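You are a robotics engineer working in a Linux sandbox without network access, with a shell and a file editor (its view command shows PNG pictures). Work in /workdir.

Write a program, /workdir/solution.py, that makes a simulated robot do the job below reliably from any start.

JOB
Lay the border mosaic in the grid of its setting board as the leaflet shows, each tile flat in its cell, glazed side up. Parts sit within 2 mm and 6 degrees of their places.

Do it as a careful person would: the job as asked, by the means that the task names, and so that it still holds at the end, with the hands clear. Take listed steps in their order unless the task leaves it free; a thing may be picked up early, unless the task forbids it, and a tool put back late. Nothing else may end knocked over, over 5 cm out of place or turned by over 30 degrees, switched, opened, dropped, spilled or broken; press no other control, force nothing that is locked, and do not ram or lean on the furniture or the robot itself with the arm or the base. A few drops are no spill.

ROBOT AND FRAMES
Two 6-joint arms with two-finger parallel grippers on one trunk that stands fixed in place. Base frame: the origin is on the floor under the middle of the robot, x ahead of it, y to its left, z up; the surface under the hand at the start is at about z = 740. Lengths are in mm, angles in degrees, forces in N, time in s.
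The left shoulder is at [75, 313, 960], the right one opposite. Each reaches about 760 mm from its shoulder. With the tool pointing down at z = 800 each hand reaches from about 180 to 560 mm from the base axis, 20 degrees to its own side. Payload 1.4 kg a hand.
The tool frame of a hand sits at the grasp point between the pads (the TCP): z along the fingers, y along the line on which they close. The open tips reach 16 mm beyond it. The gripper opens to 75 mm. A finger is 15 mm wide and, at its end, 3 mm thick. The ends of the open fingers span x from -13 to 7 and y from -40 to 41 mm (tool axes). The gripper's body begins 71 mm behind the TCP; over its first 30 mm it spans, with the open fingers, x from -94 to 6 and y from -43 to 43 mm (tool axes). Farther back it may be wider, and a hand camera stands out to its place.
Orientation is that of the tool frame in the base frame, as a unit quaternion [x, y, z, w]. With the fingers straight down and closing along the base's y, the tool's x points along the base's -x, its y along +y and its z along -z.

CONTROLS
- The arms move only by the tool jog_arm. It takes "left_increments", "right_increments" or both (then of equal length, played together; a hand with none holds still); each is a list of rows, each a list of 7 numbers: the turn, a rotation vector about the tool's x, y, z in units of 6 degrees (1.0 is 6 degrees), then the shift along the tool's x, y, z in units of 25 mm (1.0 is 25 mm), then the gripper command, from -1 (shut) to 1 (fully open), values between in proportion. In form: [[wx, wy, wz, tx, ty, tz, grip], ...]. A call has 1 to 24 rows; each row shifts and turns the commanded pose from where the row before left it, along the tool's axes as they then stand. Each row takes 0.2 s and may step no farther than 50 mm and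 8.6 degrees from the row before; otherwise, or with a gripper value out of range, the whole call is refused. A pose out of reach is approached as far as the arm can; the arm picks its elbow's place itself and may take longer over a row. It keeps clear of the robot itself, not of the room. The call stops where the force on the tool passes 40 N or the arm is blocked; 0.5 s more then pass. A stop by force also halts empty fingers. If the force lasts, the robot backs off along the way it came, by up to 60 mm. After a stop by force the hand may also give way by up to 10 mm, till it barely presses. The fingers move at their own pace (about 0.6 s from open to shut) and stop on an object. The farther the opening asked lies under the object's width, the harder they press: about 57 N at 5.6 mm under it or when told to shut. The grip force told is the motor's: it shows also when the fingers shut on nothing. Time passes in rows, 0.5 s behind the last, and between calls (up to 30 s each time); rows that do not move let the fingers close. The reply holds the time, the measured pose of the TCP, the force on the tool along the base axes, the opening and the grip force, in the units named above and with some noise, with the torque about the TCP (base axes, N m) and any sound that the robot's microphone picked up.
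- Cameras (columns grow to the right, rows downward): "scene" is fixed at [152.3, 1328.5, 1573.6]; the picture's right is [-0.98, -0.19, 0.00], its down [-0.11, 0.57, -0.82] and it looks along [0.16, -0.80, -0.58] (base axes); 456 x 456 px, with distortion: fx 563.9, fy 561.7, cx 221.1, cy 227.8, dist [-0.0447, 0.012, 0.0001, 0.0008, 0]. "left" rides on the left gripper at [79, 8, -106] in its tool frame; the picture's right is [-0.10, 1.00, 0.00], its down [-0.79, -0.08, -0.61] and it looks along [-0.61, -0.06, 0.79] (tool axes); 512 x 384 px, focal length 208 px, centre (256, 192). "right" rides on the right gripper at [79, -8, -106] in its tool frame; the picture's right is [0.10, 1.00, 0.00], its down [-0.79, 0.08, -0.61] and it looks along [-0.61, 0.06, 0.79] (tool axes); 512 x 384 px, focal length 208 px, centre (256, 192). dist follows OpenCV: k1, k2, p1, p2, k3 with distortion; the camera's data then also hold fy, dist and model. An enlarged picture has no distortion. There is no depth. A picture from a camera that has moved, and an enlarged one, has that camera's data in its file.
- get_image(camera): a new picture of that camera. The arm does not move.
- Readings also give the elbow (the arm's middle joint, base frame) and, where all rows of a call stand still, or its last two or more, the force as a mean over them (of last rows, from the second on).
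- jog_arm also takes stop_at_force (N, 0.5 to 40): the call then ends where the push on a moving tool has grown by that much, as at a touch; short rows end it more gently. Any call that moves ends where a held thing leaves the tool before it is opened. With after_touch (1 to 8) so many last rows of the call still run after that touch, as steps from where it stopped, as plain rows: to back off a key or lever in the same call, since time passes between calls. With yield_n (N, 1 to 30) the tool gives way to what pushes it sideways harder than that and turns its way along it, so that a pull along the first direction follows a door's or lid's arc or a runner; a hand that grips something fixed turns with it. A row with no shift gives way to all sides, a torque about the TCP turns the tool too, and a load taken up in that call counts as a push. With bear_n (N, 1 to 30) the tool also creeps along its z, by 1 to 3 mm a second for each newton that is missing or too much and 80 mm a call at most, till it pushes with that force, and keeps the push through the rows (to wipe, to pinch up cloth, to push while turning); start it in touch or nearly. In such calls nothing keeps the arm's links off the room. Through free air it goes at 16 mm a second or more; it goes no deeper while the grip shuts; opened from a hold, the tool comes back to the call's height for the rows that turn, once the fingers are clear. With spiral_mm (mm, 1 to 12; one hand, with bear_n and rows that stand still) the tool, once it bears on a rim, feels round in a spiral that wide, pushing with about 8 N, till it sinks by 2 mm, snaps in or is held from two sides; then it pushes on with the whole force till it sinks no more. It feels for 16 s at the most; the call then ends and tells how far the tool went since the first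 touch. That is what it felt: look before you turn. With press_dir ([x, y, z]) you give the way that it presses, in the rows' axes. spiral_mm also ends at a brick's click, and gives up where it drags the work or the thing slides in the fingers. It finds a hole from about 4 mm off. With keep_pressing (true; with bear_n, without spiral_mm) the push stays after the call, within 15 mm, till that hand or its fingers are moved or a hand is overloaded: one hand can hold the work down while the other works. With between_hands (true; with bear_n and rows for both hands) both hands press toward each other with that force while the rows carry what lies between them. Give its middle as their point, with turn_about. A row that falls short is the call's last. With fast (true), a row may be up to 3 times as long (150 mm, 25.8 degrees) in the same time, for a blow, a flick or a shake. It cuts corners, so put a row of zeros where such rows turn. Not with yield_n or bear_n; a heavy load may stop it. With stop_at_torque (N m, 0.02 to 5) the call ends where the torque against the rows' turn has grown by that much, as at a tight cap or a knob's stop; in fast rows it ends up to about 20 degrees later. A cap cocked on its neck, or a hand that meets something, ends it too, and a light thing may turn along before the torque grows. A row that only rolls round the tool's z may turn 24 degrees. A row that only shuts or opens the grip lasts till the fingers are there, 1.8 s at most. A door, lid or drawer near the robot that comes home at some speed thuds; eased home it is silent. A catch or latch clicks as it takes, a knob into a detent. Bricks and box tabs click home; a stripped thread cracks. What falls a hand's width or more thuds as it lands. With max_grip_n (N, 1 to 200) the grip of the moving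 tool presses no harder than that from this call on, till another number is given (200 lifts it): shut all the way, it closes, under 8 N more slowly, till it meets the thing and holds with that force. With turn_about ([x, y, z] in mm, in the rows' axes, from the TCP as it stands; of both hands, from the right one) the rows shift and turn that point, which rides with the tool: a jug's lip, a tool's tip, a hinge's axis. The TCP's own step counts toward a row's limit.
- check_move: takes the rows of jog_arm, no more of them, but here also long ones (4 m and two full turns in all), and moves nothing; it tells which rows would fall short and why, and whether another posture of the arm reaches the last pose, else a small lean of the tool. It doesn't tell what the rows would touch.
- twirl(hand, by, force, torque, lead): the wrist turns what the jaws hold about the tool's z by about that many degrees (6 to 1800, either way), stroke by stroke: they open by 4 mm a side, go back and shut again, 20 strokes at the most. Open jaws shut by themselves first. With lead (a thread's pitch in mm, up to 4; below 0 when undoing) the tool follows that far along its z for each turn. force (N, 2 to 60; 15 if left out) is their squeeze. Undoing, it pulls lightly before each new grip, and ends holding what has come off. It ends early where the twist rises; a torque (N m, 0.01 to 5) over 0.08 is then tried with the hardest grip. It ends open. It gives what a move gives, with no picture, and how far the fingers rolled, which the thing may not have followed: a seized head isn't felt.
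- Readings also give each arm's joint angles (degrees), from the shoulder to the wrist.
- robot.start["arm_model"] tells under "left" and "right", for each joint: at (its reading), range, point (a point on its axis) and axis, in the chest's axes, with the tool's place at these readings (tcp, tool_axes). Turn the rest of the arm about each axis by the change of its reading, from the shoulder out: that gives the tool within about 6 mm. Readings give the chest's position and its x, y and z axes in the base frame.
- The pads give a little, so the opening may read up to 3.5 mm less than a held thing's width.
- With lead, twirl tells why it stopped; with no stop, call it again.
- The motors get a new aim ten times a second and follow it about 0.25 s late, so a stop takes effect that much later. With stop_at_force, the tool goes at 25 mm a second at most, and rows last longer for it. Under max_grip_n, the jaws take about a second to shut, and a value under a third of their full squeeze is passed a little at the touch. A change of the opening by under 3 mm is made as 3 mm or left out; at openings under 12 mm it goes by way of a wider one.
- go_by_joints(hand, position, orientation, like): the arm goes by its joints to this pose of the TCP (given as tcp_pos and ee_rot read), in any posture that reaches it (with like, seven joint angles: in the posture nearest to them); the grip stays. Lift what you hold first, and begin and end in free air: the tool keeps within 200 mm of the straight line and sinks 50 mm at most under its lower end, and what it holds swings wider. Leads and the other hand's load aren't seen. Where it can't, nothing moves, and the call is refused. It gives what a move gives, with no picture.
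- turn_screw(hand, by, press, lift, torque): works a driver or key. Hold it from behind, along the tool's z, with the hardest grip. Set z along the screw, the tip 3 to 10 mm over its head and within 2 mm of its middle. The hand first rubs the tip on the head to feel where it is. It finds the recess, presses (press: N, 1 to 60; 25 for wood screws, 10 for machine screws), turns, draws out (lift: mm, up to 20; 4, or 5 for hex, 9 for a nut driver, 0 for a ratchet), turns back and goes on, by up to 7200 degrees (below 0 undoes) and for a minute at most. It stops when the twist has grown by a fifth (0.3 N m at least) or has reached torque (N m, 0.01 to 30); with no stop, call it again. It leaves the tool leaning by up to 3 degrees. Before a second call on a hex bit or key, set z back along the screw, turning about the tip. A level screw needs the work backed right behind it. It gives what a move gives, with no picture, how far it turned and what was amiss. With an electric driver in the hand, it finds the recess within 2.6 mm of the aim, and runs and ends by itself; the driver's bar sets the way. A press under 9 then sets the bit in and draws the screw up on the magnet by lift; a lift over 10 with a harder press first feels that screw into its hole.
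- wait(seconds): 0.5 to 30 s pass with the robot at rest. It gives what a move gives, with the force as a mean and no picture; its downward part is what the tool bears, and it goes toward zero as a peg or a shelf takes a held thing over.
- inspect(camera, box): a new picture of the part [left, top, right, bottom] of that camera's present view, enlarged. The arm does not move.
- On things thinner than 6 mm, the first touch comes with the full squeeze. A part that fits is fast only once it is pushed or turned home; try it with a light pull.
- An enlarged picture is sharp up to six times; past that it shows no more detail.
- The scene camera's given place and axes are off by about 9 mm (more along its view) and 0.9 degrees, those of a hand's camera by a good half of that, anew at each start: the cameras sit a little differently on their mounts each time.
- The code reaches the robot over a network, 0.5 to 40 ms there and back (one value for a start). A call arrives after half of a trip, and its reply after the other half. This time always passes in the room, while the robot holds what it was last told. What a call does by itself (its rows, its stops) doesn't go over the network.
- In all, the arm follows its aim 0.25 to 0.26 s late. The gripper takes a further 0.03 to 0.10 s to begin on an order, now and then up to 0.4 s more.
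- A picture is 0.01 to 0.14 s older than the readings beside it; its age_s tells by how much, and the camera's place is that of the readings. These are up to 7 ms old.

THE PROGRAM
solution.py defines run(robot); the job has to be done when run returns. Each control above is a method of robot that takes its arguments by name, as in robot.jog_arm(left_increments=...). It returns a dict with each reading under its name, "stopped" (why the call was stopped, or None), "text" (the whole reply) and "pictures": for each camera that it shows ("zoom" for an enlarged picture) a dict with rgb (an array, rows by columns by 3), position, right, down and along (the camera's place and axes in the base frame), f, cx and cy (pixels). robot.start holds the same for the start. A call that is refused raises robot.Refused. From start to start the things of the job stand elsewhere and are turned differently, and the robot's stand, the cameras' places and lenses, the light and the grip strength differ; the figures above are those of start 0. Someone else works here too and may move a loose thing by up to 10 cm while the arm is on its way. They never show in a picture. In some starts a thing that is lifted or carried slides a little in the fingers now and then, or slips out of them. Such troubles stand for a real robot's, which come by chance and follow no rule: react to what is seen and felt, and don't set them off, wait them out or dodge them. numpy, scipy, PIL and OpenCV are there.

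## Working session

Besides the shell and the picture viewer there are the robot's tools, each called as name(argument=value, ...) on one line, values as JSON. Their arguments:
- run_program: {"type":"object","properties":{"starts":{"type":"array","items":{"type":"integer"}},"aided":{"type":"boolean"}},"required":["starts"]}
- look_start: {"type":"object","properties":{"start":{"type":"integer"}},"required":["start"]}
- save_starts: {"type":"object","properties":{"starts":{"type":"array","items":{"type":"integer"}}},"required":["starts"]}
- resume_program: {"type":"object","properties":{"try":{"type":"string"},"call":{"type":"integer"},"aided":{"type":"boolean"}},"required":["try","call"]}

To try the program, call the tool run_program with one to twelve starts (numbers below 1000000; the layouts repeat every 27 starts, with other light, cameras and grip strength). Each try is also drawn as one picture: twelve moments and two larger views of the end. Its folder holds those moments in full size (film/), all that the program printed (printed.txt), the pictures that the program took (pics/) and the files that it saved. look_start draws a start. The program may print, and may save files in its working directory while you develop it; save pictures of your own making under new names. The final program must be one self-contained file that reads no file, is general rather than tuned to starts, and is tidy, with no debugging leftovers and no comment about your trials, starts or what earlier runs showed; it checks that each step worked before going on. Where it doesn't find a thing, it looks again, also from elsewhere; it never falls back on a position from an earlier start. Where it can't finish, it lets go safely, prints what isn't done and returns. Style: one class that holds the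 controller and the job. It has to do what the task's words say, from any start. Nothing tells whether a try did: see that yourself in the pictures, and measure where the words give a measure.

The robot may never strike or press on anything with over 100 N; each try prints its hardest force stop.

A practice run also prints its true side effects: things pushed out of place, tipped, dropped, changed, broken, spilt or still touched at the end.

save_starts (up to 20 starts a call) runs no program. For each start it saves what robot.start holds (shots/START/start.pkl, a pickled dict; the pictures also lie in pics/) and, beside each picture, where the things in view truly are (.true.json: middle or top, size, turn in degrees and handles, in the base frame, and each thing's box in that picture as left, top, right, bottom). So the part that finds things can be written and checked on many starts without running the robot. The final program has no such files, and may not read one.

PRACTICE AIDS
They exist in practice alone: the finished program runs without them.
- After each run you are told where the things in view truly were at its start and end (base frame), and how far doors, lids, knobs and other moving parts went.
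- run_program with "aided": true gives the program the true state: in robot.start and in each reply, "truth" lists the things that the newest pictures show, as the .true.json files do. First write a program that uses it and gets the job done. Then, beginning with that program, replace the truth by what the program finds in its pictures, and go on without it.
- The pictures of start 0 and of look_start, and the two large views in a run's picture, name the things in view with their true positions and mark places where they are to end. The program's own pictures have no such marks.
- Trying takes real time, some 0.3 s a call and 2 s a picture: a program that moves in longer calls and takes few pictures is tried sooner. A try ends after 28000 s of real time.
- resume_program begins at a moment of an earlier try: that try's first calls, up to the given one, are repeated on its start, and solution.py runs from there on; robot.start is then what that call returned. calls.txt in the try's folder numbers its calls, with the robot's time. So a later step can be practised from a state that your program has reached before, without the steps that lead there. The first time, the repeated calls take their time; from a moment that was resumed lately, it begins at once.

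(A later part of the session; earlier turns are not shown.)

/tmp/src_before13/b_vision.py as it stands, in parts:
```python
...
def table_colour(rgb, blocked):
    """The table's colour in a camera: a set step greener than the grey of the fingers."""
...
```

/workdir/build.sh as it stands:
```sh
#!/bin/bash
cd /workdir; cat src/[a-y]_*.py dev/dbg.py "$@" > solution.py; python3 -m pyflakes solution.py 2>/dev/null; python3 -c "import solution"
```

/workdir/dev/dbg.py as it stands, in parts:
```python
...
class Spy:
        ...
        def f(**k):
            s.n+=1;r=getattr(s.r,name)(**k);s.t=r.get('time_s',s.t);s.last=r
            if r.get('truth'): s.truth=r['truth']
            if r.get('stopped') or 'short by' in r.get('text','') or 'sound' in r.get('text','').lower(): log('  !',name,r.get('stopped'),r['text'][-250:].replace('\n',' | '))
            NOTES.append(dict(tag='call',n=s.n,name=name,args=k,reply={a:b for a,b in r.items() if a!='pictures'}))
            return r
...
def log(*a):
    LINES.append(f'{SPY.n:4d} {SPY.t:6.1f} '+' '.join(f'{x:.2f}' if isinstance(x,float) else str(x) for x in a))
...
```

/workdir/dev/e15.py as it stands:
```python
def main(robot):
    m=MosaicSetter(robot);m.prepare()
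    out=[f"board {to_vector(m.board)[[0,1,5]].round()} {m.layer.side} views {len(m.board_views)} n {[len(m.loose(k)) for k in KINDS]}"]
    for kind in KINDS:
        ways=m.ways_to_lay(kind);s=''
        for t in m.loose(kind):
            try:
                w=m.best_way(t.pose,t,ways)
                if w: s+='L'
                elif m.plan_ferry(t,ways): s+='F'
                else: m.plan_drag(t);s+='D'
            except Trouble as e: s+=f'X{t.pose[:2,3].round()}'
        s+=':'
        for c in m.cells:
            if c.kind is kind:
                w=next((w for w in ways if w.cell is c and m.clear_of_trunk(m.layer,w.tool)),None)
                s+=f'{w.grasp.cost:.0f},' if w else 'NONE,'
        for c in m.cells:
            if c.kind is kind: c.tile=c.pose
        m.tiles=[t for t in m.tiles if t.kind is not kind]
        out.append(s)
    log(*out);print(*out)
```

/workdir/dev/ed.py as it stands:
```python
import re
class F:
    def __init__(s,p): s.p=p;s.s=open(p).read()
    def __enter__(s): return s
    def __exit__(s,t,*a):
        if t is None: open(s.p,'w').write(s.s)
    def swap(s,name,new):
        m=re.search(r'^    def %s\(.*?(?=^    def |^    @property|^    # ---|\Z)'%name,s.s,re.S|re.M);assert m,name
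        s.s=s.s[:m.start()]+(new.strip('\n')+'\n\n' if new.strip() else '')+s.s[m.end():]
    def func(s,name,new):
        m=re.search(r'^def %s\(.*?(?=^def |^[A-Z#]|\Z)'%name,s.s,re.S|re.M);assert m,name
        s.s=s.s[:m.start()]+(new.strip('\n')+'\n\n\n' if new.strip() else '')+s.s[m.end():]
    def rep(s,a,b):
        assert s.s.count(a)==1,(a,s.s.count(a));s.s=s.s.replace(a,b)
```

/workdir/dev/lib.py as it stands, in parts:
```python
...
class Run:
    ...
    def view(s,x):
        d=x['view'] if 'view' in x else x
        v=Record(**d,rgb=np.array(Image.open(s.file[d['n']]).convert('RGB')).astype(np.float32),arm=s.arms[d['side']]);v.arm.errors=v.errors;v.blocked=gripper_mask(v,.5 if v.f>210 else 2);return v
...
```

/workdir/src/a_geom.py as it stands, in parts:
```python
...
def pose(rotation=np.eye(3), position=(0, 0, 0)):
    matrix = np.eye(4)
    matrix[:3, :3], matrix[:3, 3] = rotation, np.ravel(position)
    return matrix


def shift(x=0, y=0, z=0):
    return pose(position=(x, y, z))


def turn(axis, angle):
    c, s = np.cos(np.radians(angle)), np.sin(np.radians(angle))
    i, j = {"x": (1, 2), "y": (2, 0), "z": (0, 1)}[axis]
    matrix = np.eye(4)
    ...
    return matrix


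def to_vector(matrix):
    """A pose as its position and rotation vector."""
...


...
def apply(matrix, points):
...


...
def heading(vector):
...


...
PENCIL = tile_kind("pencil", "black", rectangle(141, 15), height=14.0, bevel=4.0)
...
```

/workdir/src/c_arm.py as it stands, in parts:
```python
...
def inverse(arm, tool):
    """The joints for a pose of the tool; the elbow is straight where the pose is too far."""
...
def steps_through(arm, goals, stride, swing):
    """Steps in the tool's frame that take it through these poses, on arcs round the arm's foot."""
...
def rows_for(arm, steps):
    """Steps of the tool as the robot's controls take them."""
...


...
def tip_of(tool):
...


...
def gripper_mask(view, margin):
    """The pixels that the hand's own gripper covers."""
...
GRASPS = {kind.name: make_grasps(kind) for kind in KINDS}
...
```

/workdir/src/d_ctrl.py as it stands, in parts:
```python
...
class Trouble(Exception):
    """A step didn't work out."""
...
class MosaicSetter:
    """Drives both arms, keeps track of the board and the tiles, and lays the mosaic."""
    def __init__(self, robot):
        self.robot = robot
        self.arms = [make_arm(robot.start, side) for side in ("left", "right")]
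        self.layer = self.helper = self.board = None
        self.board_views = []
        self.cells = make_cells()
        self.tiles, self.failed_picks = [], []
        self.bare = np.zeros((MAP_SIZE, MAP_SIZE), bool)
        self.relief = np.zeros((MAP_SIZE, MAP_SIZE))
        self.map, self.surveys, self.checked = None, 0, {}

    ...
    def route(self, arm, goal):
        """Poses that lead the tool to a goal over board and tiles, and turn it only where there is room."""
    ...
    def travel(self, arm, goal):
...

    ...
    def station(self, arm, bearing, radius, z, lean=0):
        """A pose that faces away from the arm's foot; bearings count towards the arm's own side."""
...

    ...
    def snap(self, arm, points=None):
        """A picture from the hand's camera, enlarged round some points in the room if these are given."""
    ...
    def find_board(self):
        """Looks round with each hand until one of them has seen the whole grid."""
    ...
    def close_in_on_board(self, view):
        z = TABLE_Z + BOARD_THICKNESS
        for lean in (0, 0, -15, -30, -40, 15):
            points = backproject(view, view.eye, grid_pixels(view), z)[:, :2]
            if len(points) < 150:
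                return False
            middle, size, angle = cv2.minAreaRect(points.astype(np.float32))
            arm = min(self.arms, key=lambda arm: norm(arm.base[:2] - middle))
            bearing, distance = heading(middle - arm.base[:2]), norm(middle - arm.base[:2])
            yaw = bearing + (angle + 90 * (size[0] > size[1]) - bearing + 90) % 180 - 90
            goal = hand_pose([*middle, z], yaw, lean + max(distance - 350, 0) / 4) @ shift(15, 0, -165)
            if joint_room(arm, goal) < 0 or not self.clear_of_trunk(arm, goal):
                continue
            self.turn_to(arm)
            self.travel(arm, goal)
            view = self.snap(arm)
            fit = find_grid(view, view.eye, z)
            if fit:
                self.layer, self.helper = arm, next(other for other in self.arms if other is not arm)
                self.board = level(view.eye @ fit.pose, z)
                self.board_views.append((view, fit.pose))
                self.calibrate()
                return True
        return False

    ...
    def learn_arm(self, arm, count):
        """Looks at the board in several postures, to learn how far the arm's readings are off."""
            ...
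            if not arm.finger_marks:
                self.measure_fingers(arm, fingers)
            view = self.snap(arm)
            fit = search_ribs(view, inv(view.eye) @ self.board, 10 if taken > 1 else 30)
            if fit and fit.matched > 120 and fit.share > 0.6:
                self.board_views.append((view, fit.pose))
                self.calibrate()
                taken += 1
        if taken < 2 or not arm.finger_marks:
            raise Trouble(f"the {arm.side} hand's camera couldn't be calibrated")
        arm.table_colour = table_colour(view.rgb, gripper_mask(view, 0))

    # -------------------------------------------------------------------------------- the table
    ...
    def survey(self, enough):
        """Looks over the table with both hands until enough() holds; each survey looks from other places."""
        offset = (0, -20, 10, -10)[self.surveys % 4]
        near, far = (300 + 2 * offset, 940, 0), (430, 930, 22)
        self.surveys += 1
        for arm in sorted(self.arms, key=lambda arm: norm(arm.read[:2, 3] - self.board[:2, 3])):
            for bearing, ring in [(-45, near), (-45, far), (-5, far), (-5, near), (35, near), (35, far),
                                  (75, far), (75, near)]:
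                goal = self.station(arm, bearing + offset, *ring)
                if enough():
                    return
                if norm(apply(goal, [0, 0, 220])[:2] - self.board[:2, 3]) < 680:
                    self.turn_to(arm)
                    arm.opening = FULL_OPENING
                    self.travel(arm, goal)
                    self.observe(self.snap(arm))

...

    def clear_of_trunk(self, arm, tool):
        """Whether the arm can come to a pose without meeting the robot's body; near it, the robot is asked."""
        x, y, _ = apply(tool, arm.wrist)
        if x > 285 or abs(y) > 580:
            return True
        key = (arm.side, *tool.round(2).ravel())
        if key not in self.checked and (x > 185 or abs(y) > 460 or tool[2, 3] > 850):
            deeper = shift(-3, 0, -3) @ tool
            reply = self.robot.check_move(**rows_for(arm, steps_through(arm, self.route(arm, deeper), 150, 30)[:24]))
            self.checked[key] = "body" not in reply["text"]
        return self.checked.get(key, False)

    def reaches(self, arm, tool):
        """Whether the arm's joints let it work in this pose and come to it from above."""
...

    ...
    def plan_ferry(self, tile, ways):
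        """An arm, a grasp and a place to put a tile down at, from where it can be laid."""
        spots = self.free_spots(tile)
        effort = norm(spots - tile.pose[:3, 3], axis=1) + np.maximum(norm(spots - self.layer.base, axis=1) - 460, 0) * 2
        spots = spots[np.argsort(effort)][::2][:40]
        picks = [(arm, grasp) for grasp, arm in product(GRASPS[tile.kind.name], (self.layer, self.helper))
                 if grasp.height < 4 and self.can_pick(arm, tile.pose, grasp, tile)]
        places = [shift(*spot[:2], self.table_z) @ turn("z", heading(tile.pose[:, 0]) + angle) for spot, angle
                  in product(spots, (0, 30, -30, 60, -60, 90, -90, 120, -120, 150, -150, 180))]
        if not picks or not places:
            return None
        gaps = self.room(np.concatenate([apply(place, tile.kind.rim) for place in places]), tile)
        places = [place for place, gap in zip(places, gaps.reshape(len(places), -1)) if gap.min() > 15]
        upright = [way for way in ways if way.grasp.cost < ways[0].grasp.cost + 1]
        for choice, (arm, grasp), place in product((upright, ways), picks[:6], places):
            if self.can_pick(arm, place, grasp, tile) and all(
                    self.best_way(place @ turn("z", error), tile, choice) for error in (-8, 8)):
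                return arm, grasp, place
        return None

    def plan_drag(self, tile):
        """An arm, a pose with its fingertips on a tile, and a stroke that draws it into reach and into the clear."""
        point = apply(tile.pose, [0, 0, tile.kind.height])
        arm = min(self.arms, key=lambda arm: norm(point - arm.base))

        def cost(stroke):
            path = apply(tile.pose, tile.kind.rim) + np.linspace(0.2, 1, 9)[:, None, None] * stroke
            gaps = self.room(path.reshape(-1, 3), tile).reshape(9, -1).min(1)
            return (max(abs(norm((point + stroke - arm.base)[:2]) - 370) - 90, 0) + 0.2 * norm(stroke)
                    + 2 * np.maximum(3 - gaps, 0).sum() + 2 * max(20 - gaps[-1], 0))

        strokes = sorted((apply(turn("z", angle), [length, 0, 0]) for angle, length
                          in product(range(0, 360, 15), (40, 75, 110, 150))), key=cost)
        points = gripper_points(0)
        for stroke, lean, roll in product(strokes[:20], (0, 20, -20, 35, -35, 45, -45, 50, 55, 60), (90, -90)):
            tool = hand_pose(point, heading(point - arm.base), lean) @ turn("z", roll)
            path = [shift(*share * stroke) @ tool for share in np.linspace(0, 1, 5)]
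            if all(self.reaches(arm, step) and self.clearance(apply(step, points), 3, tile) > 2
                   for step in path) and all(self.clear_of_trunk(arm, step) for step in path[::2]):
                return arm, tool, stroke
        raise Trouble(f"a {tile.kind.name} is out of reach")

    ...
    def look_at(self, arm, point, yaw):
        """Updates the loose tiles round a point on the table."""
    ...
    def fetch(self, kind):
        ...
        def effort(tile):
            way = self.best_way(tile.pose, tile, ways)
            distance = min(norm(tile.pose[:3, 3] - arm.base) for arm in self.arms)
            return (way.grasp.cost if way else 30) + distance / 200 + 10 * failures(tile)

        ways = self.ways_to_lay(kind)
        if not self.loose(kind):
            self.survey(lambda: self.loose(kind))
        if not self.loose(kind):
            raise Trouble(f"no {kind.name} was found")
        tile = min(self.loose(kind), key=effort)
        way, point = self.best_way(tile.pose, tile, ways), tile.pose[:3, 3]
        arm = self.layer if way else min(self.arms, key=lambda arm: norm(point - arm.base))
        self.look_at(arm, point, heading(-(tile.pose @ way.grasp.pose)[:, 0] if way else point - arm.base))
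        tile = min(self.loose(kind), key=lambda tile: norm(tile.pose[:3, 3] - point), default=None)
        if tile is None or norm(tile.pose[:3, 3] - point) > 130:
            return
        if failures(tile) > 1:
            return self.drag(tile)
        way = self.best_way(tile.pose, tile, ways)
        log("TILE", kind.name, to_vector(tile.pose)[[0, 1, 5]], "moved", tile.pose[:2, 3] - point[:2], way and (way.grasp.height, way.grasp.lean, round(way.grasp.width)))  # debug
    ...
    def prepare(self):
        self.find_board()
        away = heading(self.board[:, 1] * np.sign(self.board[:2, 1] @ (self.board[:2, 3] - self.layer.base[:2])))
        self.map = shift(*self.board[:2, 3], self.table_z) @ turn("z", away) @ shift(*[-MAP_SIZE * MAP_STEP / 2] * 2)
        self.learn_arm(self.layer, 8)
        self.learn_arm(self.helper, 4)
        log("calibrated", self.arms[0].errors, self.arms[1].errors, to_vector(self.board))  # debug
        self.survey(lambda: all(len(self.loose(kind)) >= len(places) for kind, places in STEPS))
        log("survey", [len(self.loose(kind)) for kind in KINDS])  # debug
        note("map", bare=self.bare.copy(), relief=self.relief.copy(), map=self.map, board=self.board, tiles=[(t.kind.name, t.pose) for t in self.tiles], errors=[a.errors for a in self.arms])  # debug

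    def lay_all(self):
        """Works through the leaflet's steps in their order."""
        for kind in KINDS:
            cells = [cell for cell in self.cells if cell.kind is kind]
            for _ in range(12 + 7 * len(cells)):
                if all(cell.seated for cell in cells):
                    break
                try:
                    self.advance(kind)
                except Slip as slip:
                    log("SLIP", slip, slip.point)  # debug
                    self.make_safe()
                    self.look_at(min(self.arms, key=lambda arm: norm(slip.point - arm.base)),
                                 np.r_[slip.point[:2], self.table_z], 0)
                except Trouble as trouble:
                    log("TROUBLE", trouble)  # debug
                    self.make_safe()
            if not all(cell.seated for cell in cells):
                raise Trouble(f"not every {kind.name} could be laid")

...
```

```bash
cd /workdir; grep -n "helper\|self.arms" src/d_ctrl.py | cut -c1-170; python3 - <<'E'
exec(open('dev/ed.py').read())
with F('src/d_ctrl.py') as f:
    f.rep("        self.layer = self.helper = self.board = None\n        self.board_views = []\n","        self.layer = self.board = None\n        self.hands, self.board_views = [], []\n")
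    f.rep("self.layer, self.helper = arm, next(other for other in self.arms if other is not arm)","self.layer = arm")
    f.rep('''        if taken < 2 or not arm.finger_marks:
            raise Trouble(f"the {arm.side} hand's camera couldn't be calibrated")
        arm.table_colour = table_colour(view.rgb, gripper_mask(view, 0))
''','''        if taken > 1 and arm.finger_marks:
            arm.table_colour = table_colour(view.rgb, gripper_mask(view, 0))
            self.hands.append(arm)
''')
    f.rep('''        self.learn_arm(self.layer, 8)
        self.learn_arm(self.helper, 4)
''','''        self.learn_arm(self.layer, 8)
        if not self.hands:
            raise Trouble(f"the {self.layer.side} hand's camera couldn't be calibrated")
        self.learn_arm(next(arm for arm in self.arms if arm is not self.layer), 4)
''')
    f.rep("for arm in sorted(self.arms, key=lambda arm: norm(arm.read[:2, 3] - self.board[:2, 3])):","for arm in sorted(self.hands, key=lambda arm: norm(arm.read[:2, 3] - self.board[:2, 3])):")
    f.rep("(75, far), (75, near)]:","(75, far), (75, near), (115, near), (115, far)]:")
    f.rep("if norm(apply(goal, [0, 0, 220])[:2] - self.board[:2, 3]) < 680:","if norm(apply(goal, [0, 0, 220])[:2] - self.board[:2, 3]) < 680 and self.clear_of_trunk(arm, goal):")
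    f.rep("(self.layer, self.helper))","self.hands)")
    f.rep("arm = min(self.arms, key=lambda arm: norm(point - arm.base))\n\n        def cost","arm = self.nearest_hand(point)\n\n        def cost")
    f.rep("            distance = min(norm(tile.pose[:3, 3] - arm.base) for arm in self.arms)\n","            distance = norm(tile.pose[:3, 3] - self.nearest_hand(tile.pose[:3, 3]).base)\n")
    f.rep("self.layer if way else min(self.arms, key=lambda arm: norm(point - arm.base))","self.layer if way else self.nearest_hand(point)")
    f.rep('''self.look_at(min(self.arms, key=lambda arm: norm(slip.point - arm.base)),
                                 np.r_''','''self.look_at(self.nearest_hand(slip.point), np.r_''')
    f.rep('''    def clear_of_trunk(self''','''    def nearest_hand(self, point):
        return min(self.hands, key=lambda arm: norm(point - arm.base))

    def clear_of_trunk(self''')
E
./build.sh dev/e15.py; cat runs/016_start10/log.txt | cut -c1-200
```

```text
26:        self.arms = [make_arm(robot.start, side) for side in ("left", "right")]
27:        self.layer = self.helper = self.board = None
110:        for other in self.arms:
161:            for arm, errors in zip(self.arms, x[4:].reshape(2, 12)):
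172:        guess = np.r_[self.board[:3, 3], heading(self.board[:, 0]), self.arms[0].errors, self.arms[1].errors]
177:        for bearings, arm in product([(-15, 35), (-55, 85)], self.arms):
192:            arm = min(self.arms, key=lambda arm: norm(arm.base[:2] - middle))
203:                self.layer, self.helper = arm, next(other for other in self.arms if other is not arm)
297:        for arm in sorted(self.arms, key=lambda arm: norm(arm.read[:2, 3] - self.board[:2, 3])):
390:        picks = [(arm, grasp) for grasp, arm in product(GRASPS[tile.kind.name], (self.layer, self.helper))
408:        arm = min(self.arms, key=lambda arm: norm(point - arm.base))
681:            distance = min(norm(tile.pose[:3, 3] - arm.base) for arm in self.arms)
691:        arm = self.layer if way else min(self.arms, key=lambda arm: norm(point - arm.base))
723:        for arm in self.arms:
734:        self.learn_arm(self.helper, 4)
735:        log("calibrated", self.arms[0].errors, self.arms[1].errors, to_vector(self.board))  # debug
738:        note("map", bare=self.bare.copy(), relief=self.relief.copy(), map=self.map, board=self.board, tiles=[(t.kind.name, t.pose) for t in self.tiles], errors=[a.err
752:                    self.look_at(min(self.arms, key=lambda arm: norm(slip.point - arm.base)),
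769:        for arm in self.arms:
  59   62.3 Traceback (most recent call last):
  File "solution.py", line 1527, in run
    try: main(SPY)
         ~~~~^^^^^
  File "solution.py", line 1535, in main
    m=MosaicSetter(robot);m.prepare()
                          ~~~~~~~~~^^
  File "solution.py", line 1460, in prepare
    self.learn_arm(self.helper, 4)
    ~~~~~~~~~~~~~~^^^^^^^^^^^^^^^^
  File "solution.py", line 977, in learn_arm
    raise Trouble(f"the {arm.side} hand's camera couldn't be calibrated")
<run_path>.Trouble: the right hand's camera couldn't be calibrated
```

run_program(starts=[10,6,7,8,11,13])

```text
start 10: the program ran to its end; ended at 103 s after 118 calls; force stops 0; side effects: none; picture: runs/017_start10/film.png
truly, at the start (base frame, mm): wide bar tile middle [339.0, 313.0, 745.0], turned 27.0 degrees; lozenge tile middle [424.0, 166.0, 745.0], turned -37.0 degrees; narrow bar tile middle [479.0, 315.0, 745.0], turned 113.0 degrees; corner tile middle [548.0, 529.0, 745.0], turned 70.0 degrees; corner tile middle [624.0, 357.0, 745.0], turned -21.0 degrees; corner tile middle [32.0, 727.0, 745.0], turned -24.0 degrees; corner tile middle [125.0, 742.0, 745.0], turned -135.0 degrees; pencil tile middle [410.0, 382.0, 747.0], turned 176.0 degrees; pencil tile middle [376.0, 533.0, 747.0], turned 130.0 degrees; lozenge tile middle [-66.0, 887.0, 745.0], turned 168.0 degrees; narrow bar tile middle [303.0, 154.0, 745.0], turned -167.0 degrees; narrow bar tile middle [241.0, 246.0, 745.0], turned -63.0 degrees; corner tile middle [229.0, 740.0, 745.0], turned -159.0 degrees; corner tile middle [491.0, 122.0, 745.0], turned -72.0 degrees; corner tile middle [167.0, 780.0, 745.0], turned 21.0 degrees; pencil tile middle [246.0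, 592.0, 747.0], turned -56.0 degrees
truly, at the end (base frame, mm): wide bar tile middle [339.0, 313.0, 745.0], turned 27.0 degrees; lozenge tile middle [424.0, 166.0, 745.0], turned -37.0 degrees; narrow bar tile middle [-76.0, 743.0, 745.0], turned 82.0 degrees; narrow bar tile middle [479.0, 315.0, 745.0], turned 113.0 degrees; corner tile middle [548.0, 529.0, 745.0], turned 70.0 degrees; corner tile middle [624.0, 357.0, 745.0], turned -21.0 degrees; corner tile middle [32.0, 727.0, 745.0], turned -24.0 degrees; corner tile middle [125.0, 742.0, 745.0], turned -135.0 degrees; pencil tile middle [410.0, 382.0, 747.0], turned 176.0 degrees; pencil tile middle [376.0, 533.0, 747.0], turned 130.0 degrees; wide bar tile middle [-165.0, 699.0, 745.0], turned -153.0 degrees; lozenge tile middle [-66.0, 887.0, 745.0], turned 168.0 degrees; narrow bar tile middle [303.0, 154.0, 745.0], turned -167.0 degrees; narrow bar tile middle [241.0, 246.0, 745.0], turned -63.0 degrees; corner tile middle [-195.0, 770.0, 745.0], turned -113.0 degrees; corner tile middle [229.0, 740.0, 745.0], turned -159.0 degrees
board [150. 499. -46.] left views 8 n [2, 4, 4, 2, 3, 4] LF:4,NONE, LLLF:4,4,8,4, LLLL:6,6,6,NONE, LL:4,4, LLL:4,4,4,4, LLLL:8,6,NONE,6,
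calls 118 sim 100.7 real 109 cpu 8

start 6: the program ran to its end; ended at 94 s after 98 calls; force stops 0; side effects: none; picture: runs/017_start6/film.png
truly, at the start (base frame, mm): wide bar tile middle [319.0, 15.0, 745.0], turned -88.0 degrees; lozenge tile middle [508.0, 16.0, 745.0], turned -10.0 degrees; narrow bar tile middle [577.0, 608.0, 745.0], turned -172.0 degrees; narrow bar tile middle [365.0, -59.0, 745.0], turned -112.0 degrees; corner tile middle [348.0, -197.0, 745.0], turned -84.0 degrees; corner tile middle [496.0, -105.0, 745.0], turned -49.0 degrees; corner tile middle [487.0, 357.0, 745.0], turned -93.0 degrees; corner tile middle [501.0, 630.0, 745.0], turned 20.0 degrees; pencil tile middle [548.0, 246.0, 747.0], turned -86.0 degrees; pencil tile middle [508.0, 164.0, 747.0], turned -89.0 degrees; wide bar tile middle [254.0, 681.0, 745.0], turned 122.0 degrees; lozenge tile middle [497.0, 474.0, 745.0], turned 28.0 degrees; narrow bar tile middle [609.0, -24.0, 745.0], turned 111.0 degrees; narrow bar tile middle [259.0, -72.0, 745.0], turned -124.0 degrees; corner tile middle [211.0, 582.0, 745.0], turned -107.0 degrees; corner tile middle [572.0, 535.0, 745.0], turned 139.0 degrees
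truly, at the end (base frame, mm): wide bar tile middle [319.0, 15.0, 745.0], turned -88.0 degrees; lozenge tile middle [508.0, 16.0, 745.0], turned -10.0 degrees; narrow bar tile middle [577.0, 608.0, 745.0], turned -172.0 degrees; narrow bar tile middle [365.0, -59.0, 745.0], turned -112.0 degrees; corner tile middle [348.0, -197.0, 745.0], turned -84.0 degrees; corner tile middle [496.0, -105.0, 745.0], turned -49.0 degrees; corner tile middle [487.0, 357.0, 745.0], turned -93.0 degrees; corner tile middle [501.0, 630.0, 745.0], turned 20.0 degrees; pencil tile middle [548.0, 246.0, 747.0], turned -86.0 degrees; pencil tile middle [508.0, 164.0, 747.0], turned -89.0 degrees; wide bar tile middle [254.0, 681.0, 745.0], turned 122.0 degrees; lozenge tile middle [497.0, 474.0, 745.0], turned 28.0 degrees; narrow bar tile middle [259.0, -72.0, 745.0], turned -124.0 degrees; corner tile middle [211.0, 582.0, 745.0], turned -107.0 degrees; corner tile middle [572.0, 535.0, 745.0], turned 139.0 degrees; corner tile middle [213.0, 88.0, 745.0], turned -39.0 degrees
board [361. 247. -90.] left views 13 n [2, 4, 4, 2, 4, 4] LL:4,4, FFDL:4,4,4,4, DFLL:6,6,6,6, LL:4,4, LFLF:4,4,4,4, LLDL:6,6,6,6,
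calls 98 sim 92.7 real 104 cpu 10

start 7: the program ran to its end; ended at 93 s after 89 calls; force stops 0; side effects: none; picture: runs/017_start7/film.png
truly, at the start (base frame, mm): wide bar tile middle [351.0, -249.0, 745.0], turned 93.0 degrees; lozenge tile middle [559.0, 131.0, 745.0], turned 52.0 degrees; narrow bar tile middle [612.0, 579.0, 745.0], turned -130.0 degrees; narrow bar tile middle [552.0, -154.0, 745.0], turned -29.0 degrees; corner tile middle [466.0, -321.0, 745.0], turned 134.0 degrees; corner tile middle [384.0, -7.0, 745.0], turned 93.0 degrees; corner tile middle [457.0, 413.0, 745.0], turned -100.0 degrees; corner tile middle [524.0, 621.0, 745.0], turned 172.0 degrees; pencil tile middle [572.0, 0.0, 747.0], turned 73.0 degrees; pencil tile middle [525.0, 250.0, 747.0], turned 159.0 degrees; wide bar tile middle [317.0, 459.0, 745.0], turned -169.0 degrees; lozenge tile middle [453.0, 535.0, 745.0], turned -100.0 degrees; narrow bar tile middle [308.0, -24.0, 745.0], turned -71.0 degrees; narrow bar tile middle [462.0, -132.0, 745.0], turned -163.0 degrees; corner tile middle [373.0, 637.0, 745.0], turned 3.0 degrees; corner tile middle [248.0, 528.0, 745.0], turned -169.0 degrees
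truly, at the end (base frame, mm): wide bar tile middle [351.0, -249.0, 745.0], turned 93.0 degrees; lozenge tile middle [559.0, 131.0, 745.0], turned 52.0 degrees; narrow bar tile middle [612.0, 579.0, 745.0], turned -130.0 degrees; narrow bar tile middle [552.0, -154.0, 745.0], turned -29.0 degrees; corner tile middle [466.0, -321.0, 745.0], turned 134.0 degrees; corner tile middle [384.0, -7.0, 745.0], turned 93.0 degrees; corner tile middle [457.0, 413.0, 745.0], turned -100.0 degrees; corner tile middle [524.0, 621.0, 745.0], turned 172.0 degrees; pencil tile middle [572.0, 0.0, 747.0], turned 73.0 degrees; pencil tile middle [525.0, 250.0, 747.0], turned 159.0 degrees; wide bar tile middle [317.0, 459.0, 745.0], turned -169.0 degrees; lozenge tile middle [453.0, 535.0, 745.0], turned -100.0 degrees; narrow bar tile middle [308.0, -24.0, 745.0], turned -71.0 degrees; narrow bar tile middle [462.0, -132.0, 745.0], turned -163.0 degrees; corner tile middle [373.0, 637.0, 745.0], turned 3.0 degrees; corner tile middle [248.0, 528.0, 745.0], turned -169.0 degrees
board [360. 203. -89.] left views 13 n [2, 4, 4, 2, 4, 4] LL:4,4, FLLL:4,4,4,4, LLLF:6,6,6,6, FL:4,4, FFLF:4,4,4,4, FLLL:6,6,6,6,
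calls 89 sim 91.3 real 99 cpu 9

start 8: the program ran to its end; ended at 97 s after 95 calls; force stops 0; side effects: none; picture: runs/017_start8/film.png
truly, at the start (base frame, mm): wide bar tile middle [269.0, 227.0, 745.0], turned 150.0 degrees; lozenge tile middle [497.0, -110.0, 745.0], turned 23.0 degrees; narrow bar tile middle [296.0, 662.0, 745.0], turned 169.0 degrees; narrow bar tile middle [645.0, 126.0, 745.0], turned 21.0 degrees; corner tile middle [336.0, -22.0, 745.0], turned -166.0 degrees; corner tile middle [320.0, -95.0, 745.0], turned -16.0 degrees; corner tile middle [454.0, 479.0, 745.0], turned -116.0 degrees; corner tile middle [419.0, 750.0, 745.0], turned -106.0 degrees; pencil tile middle [625.0, 283.0, 747.0], turned -114.0 degrees; pencil tile middle [536.0, 215.0, 747.0], turned -91.0 degrees; wide bar tile middle [366.0, 577.0, 745.0], turned -91.0 degrees; lozenge tile middle [644.0, 659.0, 745.0], turned 46.0 degrees; narrow bar tile middle [394.0, -49.0, 745.0], turned -4.0 degrees; narrow bar tile middle [436.0, -246.0, 745.0], turned -78.0 degrees; corner tile middle [342.0, 471.0, 745.0], turned -95.0 degrees; corner tile middle [512.0, 553.0, 745.0], turned -107.0 degrees
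truly, at the end (base frame, mm): wide bar tile middle [269.0, 227.0, 745.0], turned 150.0 degrees; lozenge tile middle [497.0, -110.0, 745.0], turned 23.0 degrees; narrow bar tile middle [296.0, 662.0, 745.0], turned 169.0 degrees; narrow bar tile middle [645.0, 126.0, 745.0], turned 21.0 degrees; corner tile middle [336.0, -22.0, 745.0], turned -166.0 degrees; corner tile middle [320.0, -95.0, 745.0], turned -16.0 degrees; corner tile middle [454.0, 479.0, 745.0], turned -116.0 degrees; corner tile middle [419.0, 750.0, 745.0], turned -106.0 degrees; pencil tile middle [625.0, 283.0, 747.0], turned -114.0 degrees; pencil tile middle [536.0, 215.0, 747.0], turned -91.0 degrees; wide bar tile middle [366.0, 577.0, 745.0], turned -91.0 degrees; lozenge tile middle [644.0, 659.0, 745.0], turned 46.0 degrees; narrow bar tile middle [394.0, -49.0, 745.0], turned -4.0 degrees; narrow bar tile middle [436.0, -246.0, 745.0], turned -78.0 degrees; corner tile middle [342.0, 471.0, 745.0], turned -95.0 degrees; corner tile middle [512.0, 553.0, 745.0], turned -107.0 degrees
board [404. 247. -90.] left views 13 n [2, 4, 4, 2, 4, 4] FD:4,4, LLLL:4,4,4,4, LLFF:6,6,6,6, LL:4,4, FLFL:4,4,4,4, LDLL:6,6,6,6,
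calls 95 sim 95.3 real 103 cpu 10

start 11: the program ran to its end; ended at 89 s after 85 calls; force stops 0; side effects: none; picture: runs/017_start11/film.png
truly, at the start (base frame, mm): wide bar tile middle [263.0, -158.0, 745.0], turned -13.0 degrees; lozenge tile middle [568.0, -224.0, 745.0], turned 169.0 degrees; narrow bar tile middle [305.0, 364.0, 745.0], turned 164.0 degrees; narrow bar tile middle [420.0, -228.0, 745.0], turned -177.0 degrees; corner tile middle [402.0, -147.0, 745.0], turned 133.0 degrees; corner tile middle [569.0, -46.0, 745.0], turned -34.0 degrees; corner tile middle [407.0, 388.0, 745.0], turned -73.0 degrees; corner tile middle [440.0, 456.0, 745.0], turned -36.0 degrees; pencil tile middle [632.0, 103.0, 747.0], turned -72.0 degrees; pencil tile middle [554.0, 90.0, 747.0], turned 91.0 degrees; wide bar tile middle [449.0, 544.0, 745.0], turned -158.0 degrees; lozenge tile middle [558.0, 318.0, 745.0], turned -82.0 degrees; narrow bar tile middle [276.0, 220.0, 745.0], turned 44.0 degrees; narrow bar tile middle [521.0, -152.0, 745.0], turned -97.0 degrees; corner tile middle [541.0, 665.0, 745.0], turned 94.0 degrees; corner tile middle [319.0, 489.0, 745.0], turned -137.0 degrees
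truly, at the end (base frame, mm): wide bar tile middle [263.0, -158.0, 745.0], turned -13.0 degrees; lozenge tile middle [568.0, -224.0, 745.0], turned 169.0 degrees; narrow bar tile middle [305.0, 364.0, 745.0], turned 164.0 degrees; narrow bar tile middle [420.0, -228.0, 745.0], turned -177.0 degrees; corner tile middle [402.0, -147.0, 745.0], turned 133.0 degrees; corner tile middle [407.0, 388.0, 745.0], turned -73.0 degrees; corner tile middle [440.0, 456.0, 745.0], turned -36.0 degrees; pencil tile middle [632.0, 103.0, 747.0], turned -72.0 degrees; pencil tile middle [554.0, 90.0, 747.0], turned 91.0 degrees; wide bar tile middle [449.0, 544.0, 745.0], turned -158.0 degrees; lozenge tile middle [558.0, 318.0, 745.0], turned -82.0 degrees; narrow bar tile middle [276.0, 220.0, 745.0], turned 44.0 degrees; narrow bar tile middle [521.0, -152.0, 745.0], turned -97.0 degrees; corner tile middle [541.0, 665.0, 745.0], turned 94.0 degrees; corner tile middle [319.0, 489.0, 745.0], turned -137.0 degrees; corner tile middle [272.0, 85.0, 745.0], turned -12.0 degrees
board [404. 157. -88.] left views 13 n [2, 4, 4, 2, 4, 4] FL:4,4, FFDL:4,4,4,4, LLLL:6,6,6,6, LL:4,4, LFFL:4,4,4,4, LFLL:6,6,6,6,
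calls 85 sim 88.1 real 98 cpu 9

start 13: the program ran to its end; ended at 92 s after 93 calls; force stops 0; side effects: none; picture: runs/017_start13/film.png
truly, at the start (base frame, mm): wide bar tile middle [310.0, -54.0, 745.0], turned -171.0 degrees; lozenge tile middle [598.0, 71.0, 745.0], turned 173.0 degrees; narrow bar tile middle [601.0, 457.0, 745.0], turned 174.0 degrees; narrow bar tile middle [391.0, -243.0, 745.0], turned -2.0 degrees; corner tile middle [291.0, 93.0, 745.0], turned -46.0 degrees; corner tile middle [599.0, -189.0, 745.0], turned 73.0 degrees; corner tile middle [446.0, 413.0, 745.0], turned -97.0 degrees; corner tile middle [576.0, 565.0, 745.0], turned 145.0 degrees; pencil tile middle [453.0, -131.0, 747.0], turned -175.0 degrees; pencil tile middle [549.0, -78.0, 747.0], turned 86.0 degrees; wide bar tile middle [298.0, 434.0, 745.0], turned 162.0 degrees; lozenge tile middle [365.0, 553.0, 745.0], turned -84.0 degrees; narrow bar tile middle [281.0, -250.0, 745.0], turned 121.0 degrees; narrow bar tile middle [371.0, -27.0, 745.0], turned -178.0 degrees; corner tile middle [373.0, 481.0, 745.0], turned 99.0 degrees; corner tile middle [533.0, 401.0, 745.0], turned 14.0 degrees
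truly, at the end (base frame, mm): wide bar tile middle [310.0, -54.0, 745.0], turned -171.0 degrees; lozenge tile middle [598.0, 71.0, 745.0], turned 173.0 degrees; narrow bar tile middle [601.0, 457.0, 745.0], turned 174.0 degrees; narrow bar tile middle [391.0, -243.0, 745.0], turned -2.0 degrees; corner tile middle [291.0, 93.0, 745.0], turned -46.0 degrees; corner tile middle [599.0, -189.0, 745.0], turned 73.0 degrees; corner tile middle [446.0, 413.0, 745.0], turned -97.0 degrees; corner tile middle [576.0, 565.0, 745.0], turned 145.0 degrees; pencil tile middle [453.0, -131.0, 747.0], turned -175.0 degrees; pencil tile middle [549.0, -78.0, 747.0], turned 86.0 degrees; wide bar tile middle [298.0, 434.0, 745.0], turned 162.0 degrees; lozenge tile middle [365.0, 553.0, 745.0], turned -84.0 degrees; narrow bar tile middle [281.0, -250.0, 745.0], turned 121.0 degrees; narrow bar tile middle [371.0, -27.0, 745.0], turned -178.0 degrees; corner tile middle [373.0, 481.0, 745.0], turned 99.0 degrees; corner tile middle [533.0, 401.0, 745.0], turned 14.0 degrees
board [413. 202. -90.] left views 13 n [2, 4, 4, 2, 4, 4] FL:4,4, FLLL:4,4,4,4, LDLD:6,6,6,6, LL:4,4, FLFF:4,4,4,4, FFLD:6,6,6,6,
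calls 93 sim 89.5 real 98 cpu 9
```

```bash
cd /workdir; cat > dev/e16.py <<'E'
def main(robot):
    m=MosaicSetter(robot);m.find_board();m.map=np.eye(4);m.learn_arm(m.layer,8);arm=m.layer
    m.travel(arm,m.station(arm,40,300,850))
    log('board',to_vector(m.board))
    for c in m.cells:
        p=(m.board@c.pose)[:3,3]
        if norm(p[:2]-[165,430])>95: continue
        log(c.kind.name,p)
        for g in GRASPS[c.kind.name]:
            if g.lean or g.height>4 or (c.kind is not PENCIL and g.cost>3.51): continue
            for a in c.kind.turns[:1]:
                base=m.board@c.pose@turn('z',a)@g.pose;s=''
                for lean in (-50,-40,-30,-20,-10,0,10,20,30,40,50):
                    tool=base@shift(z=16)@turn('y',lean)@shift(z=-16)
                    if not m.reaches(arm,tool): s+=' j ';continue
                    P=apply(tool,g.loosened);cam=((P[:, 0] < 165) & (abs(P[:, 1]) < 430) & (P[:, 2] > 820) & (P[:, 2] < 915)).any()
                    r=robot.r.check_move(**rows_for(arm, steps_through(arm, m.route(arm, tool), 150, 30)[:24]))['text']
                    s+=('c' if cam else ' ')+('b' if 'body' in r else 'j' if 'short' in r else 'O')+' '
                log('   yaw %4.0f'%heading(-base[:,0]),'roll %4.0f'%inverse(arm,base)[5],tip_of(base)[:2].round(),s)
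    v=m.snap(arm)
E
./build.sh dev/e16.py
```

```text
(no output)
```

run_program(starts=[10])

```text
start 10: the program ran to its end; ended at 68 s after 433 calls; force stops 0; side effects: none; picture: runs/018_start10/film.png
truly, at the start (base frame, mm): wide bar tile middle [339.0, 313.0, 745.0], turned 27.0 degrees; lozenge tile middle [424.0, 166.0, 745.0], turned -37.0 degrees; narrow bar tile middle [479.0, 315.0, 745.0], turned 113.0 degrees; corner tile middle [548.0, 529.0, 745.0], turned 70.0 degrees; corner tile middle [624.0, 357.0, 745.0], turned -21.0 degrees; corner tile middle [32.0, 727.0, 745.0], turned -24.0 degrees; corner tile middle [125.0, 742.0, 745.0], turned -135.0 degrees; pencil tile middle [410.0, 382.0, 747.0], turned 176.0 degrees; pencil tile middle [376.0, 533.0, 747.0], turned 130.0 degrees; lozenge tile middle [-66.0, 887.0, 745.0], turned 168.0 degrees; narrow bar tile middle [303.0, 154.0, 745.0], turned -167.0 degrees; narrow bar tile middle [241.0, 246.0, 745.0], turned -63.0 degrees; corner tile middle [229.0, 740.0, 745.0], turned -159.0 degrees; corner tile middle [491.0, 122.0, 745.0], turned -72.0 degrees; corner tile middle [167.0, 780.0, 745.0], turned 21.0 degrees; pencil tile middle [246.0, 592.0, 747.0], turned -56.0 degrees
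truly, at the end (base frame, mm): wide bar tile middle [339.0, 313.0, 745.0], turned 27.0 degrees; lozenge tile middle [424.0, 166.0, 745.0], turned -37.0 degrees; narrow bar tile middle [-76.0, 743.0, 745.0], turned 82.0 degrees; narrow bar tile middle [479.0, 315.0, 745.0], turned 113.0 degrees; corner tile middle [548.0, 529.0, 745.0], turned 70.0 degrees; corner tile middle [624.0, 357.0, 745.0], turned -21.0 degrees; corner tile middle [32.0, 727.0, 745.0], turned -24.0 degrees; corner tile middle [125.0, 742.0, 745.0], turned -135.0 degrees; pencil tile middle [410.0, 382.0, 747.0], turned 176.0 degrees; pencil tile middle [376.0, 533.0, 747.0], turned 130.0 degrees; wide bar tile middle [-165.0, 699.0, 745.0], turned -153.0 degrees; lozenge tile middle [-66.0, 887.0, 745.0], turned 168.0 degrees; narrow bar tile middle [303.0, 154.0, 745.0], turned -167.0 degrees; narrow bar tile middle [241.0, 246.0, 745.0], turned -63.0 degrees; corner tile middle [-195.0, 770.0, 745.0], turned -113.0 degrees; corner tile middle [229.0, 740.0, 745.0], turned -159.0 degrees
calls 52 sim 67.7 real 130 cpu 6
```

```bash
cd /workdir; cut -c12-200 runs/018_start10/log.txt | grep -v "  ! "
```

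```text
 board [149.46 499.34 762.44   0.     0.   -45.82]
 lozenge [194.75 452.72 762.44]
    yaw -100 roll -141 [195. 454.]  j  j  j  j  j  j  j  j  j  j  j 
    yaw    9 roll  -33 [193. 453.]  j cb cb cb cO cO cO cO cO  O  j 
    yaw   80 roll   26 [194. 451.]  j  j cb cb cO cO cO cO cO  O  j 
    yaw -171 roll  131 [196. 453.]  j  j  j  j  j  j  j  j cj cj cj 
 white corner [197.91 421.92 762.44]
    yaw  134 roll   82 [205. 418.]  j  j  j cb cb cb cb cb cb cb  b 
    yaw  -46 roll  -73 [203. 420.]  j  j cb cb cb cb  O  O cO  O  O 
 white corner [191.6  483.53 762.44]
    yaw  -46 roll  -91 [184. 487.]  j  j  j  b  b  b  b  b  O  O  O 
    yaw  134 roll   68 [186. 485.]  j  b  b  b  O  O  O  O  O  O  O 
 yellow corner [225.46 448.68 762.44]
    yaw  134 roll   83 [229. 441.]  j  j  O  O  b  b  b  b  b  b  b 
    yaw  -46 roll  -75 [227. 444.]  j  b  b  b  O  O  O  O  O  O  O 
 yellow corner [164.05 456.77 762.44]
    yaw  -46 roll  -91 [160. 464.]  j  j  j cb cb cb cb cb cb cb  b 
    yaw  134 roll   65 [162. 462.]  j cb cb cb cb cb cb cO  O  O  O 
 wide bar [158.87 489.66 762.44]
    yaw  134 roll   62 [160. 489.] cb cb cb cb cO  O  O  O  O  O  O 
    yaw -136 roll  157 [160. 491.]  j  j  j  j  j  j  j  j  j  j  j 
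    yaw  -46 roll  -97 [158. 491.]  j  j  j cb cb cb cb cb cb cb  b 
    yaw   44 roll  -15 [158. 489.]  j  j cb cb cO cO cO cO  O  O  j 
 narrow bar [142.84 506.15 762.44]
    yaw  134 roll   57 [144. 505.] cb  b cO  O  O  O  O  O  O  O  O 
    yaw -136 roll  151 [144. 507.]  j  j  j  j  j  j  j  j  j  j  j 
    yaw  -46 roll -103 [142. 507.]  j  j  j  j cb cb cb cb cb cb  b 
    yaw   44 roll  -20 [142. 505.]  j  j cb cb cO cO cO  O  O  O  j 
 narrow bar [227.86 418.66 762.44]
    yaw  134 roll   87 [229. 418.]  j  j  j cb cb cb cb cb cb cb  b 
    yaw -136 roll -169 [229. 420.]  j  j  j  j  j  j  j  j  j  j  j 
    yaw  -46 roll  -70 [227. 420.]  j cb cb cb cO  O  O  O  O  O  O 
    yaw   44 roll    7 [227. 418.]  j  j cb cb cO cO cO  O  O  O  j 
 narrow bar [241.1  405.03 762.44]
    yaw  134 roll   92 [242. 404.]  j  j  j  j cb cb cb cb cb cb  b 
    yaw -136 roll -162 [242. 406.]  j  j  j  j  j  j  j  j  j  j  j 
    yaw  -46 roll  -65 [240. 406.]  j  b cO  O  O  O  O  O  O  O  O 
    yaw   44 roll   12 [240. 404.]  j  j cb cb cO cO cO  O  O  O  j 
 pencil [169.18 420.21 762.44]
    yaw  134 roll   72 [170. 419.]  j  j cb cb cb cb cb cb cb cb  b 
    yaw  -46 roll  -79 [168. 421.]  j  j cb cb cb cb cb cb cb cb  b 
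    yaw  134 roll   66 [156. 433.]  j  j cb cb cb cb cb cb cb  b  b 
    yaw  134 roll   79 [184. 405.]  j  j  j cb cb cb cb cb cb cb cb 
    yaw  -46 roll  -72 [182. 407.]  j  j cb cb cb cb cb cb cb  b  b 
    yaw  -46 roll  -86 [154. 436.]  j  j  j cb cb cb cb cb cb cb  b 
    yaw  134 roll   60 [142. 448.]  j cb cb cb cb cb cb cb cb  b  b 
    yaw  134 roll   86 [198. 390.]  j  j  j cb cb cb cb cb cb cb cb 
    yaw  -46 roll  -66 [196. 393.]  j cb cb cb cb cb cb cO cO  O  O 
    yaw  -46 roll  -93 [140. 450.]  j  j  j  j cb cb cb cb cb cb cb 
 pencil [227.99 477.35 762.44]
    yaw  134 roll   78 [229. 476.]  j  j  O  O  O  O  O  O  O  O  O 
    yaw  -46 roll  -82 [227. 478.]  j  j  O  O  O  O  O  O  O  O  O 
    yaw  134 roll   73 [215. 491.]  j  O  O  O  O  O  O  O  O  O  O 
    yaw  134 roll   82 [243. 462.]  j  j  O  O  O  O  O  O  O  O  O 
    yaw  -46 roll  -78 [241. 464.]  j  O  O  O  O  O  O  O  O  O  O 
    yaw  -46 roll  -87 [213. 493.]  j  j  O  O  O  O  O  O  O  O  O 
    yaw  134 roll   69 [201. 505.]  j  O  O  O  O  O  O  O  O  O  O 
    yaw  134 roll   87 [257. 448.]  j  j  j  O  O  O  O  O  O  O  O 
    yaw  -46 roll  -74 [255. 450.]  j  O  O  O  O  O  O  O  O  O  O 
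    yaw  -46 roll  -92 [199. 507.]  j  j  j  O  O  O  O  O  O  O  O 
```

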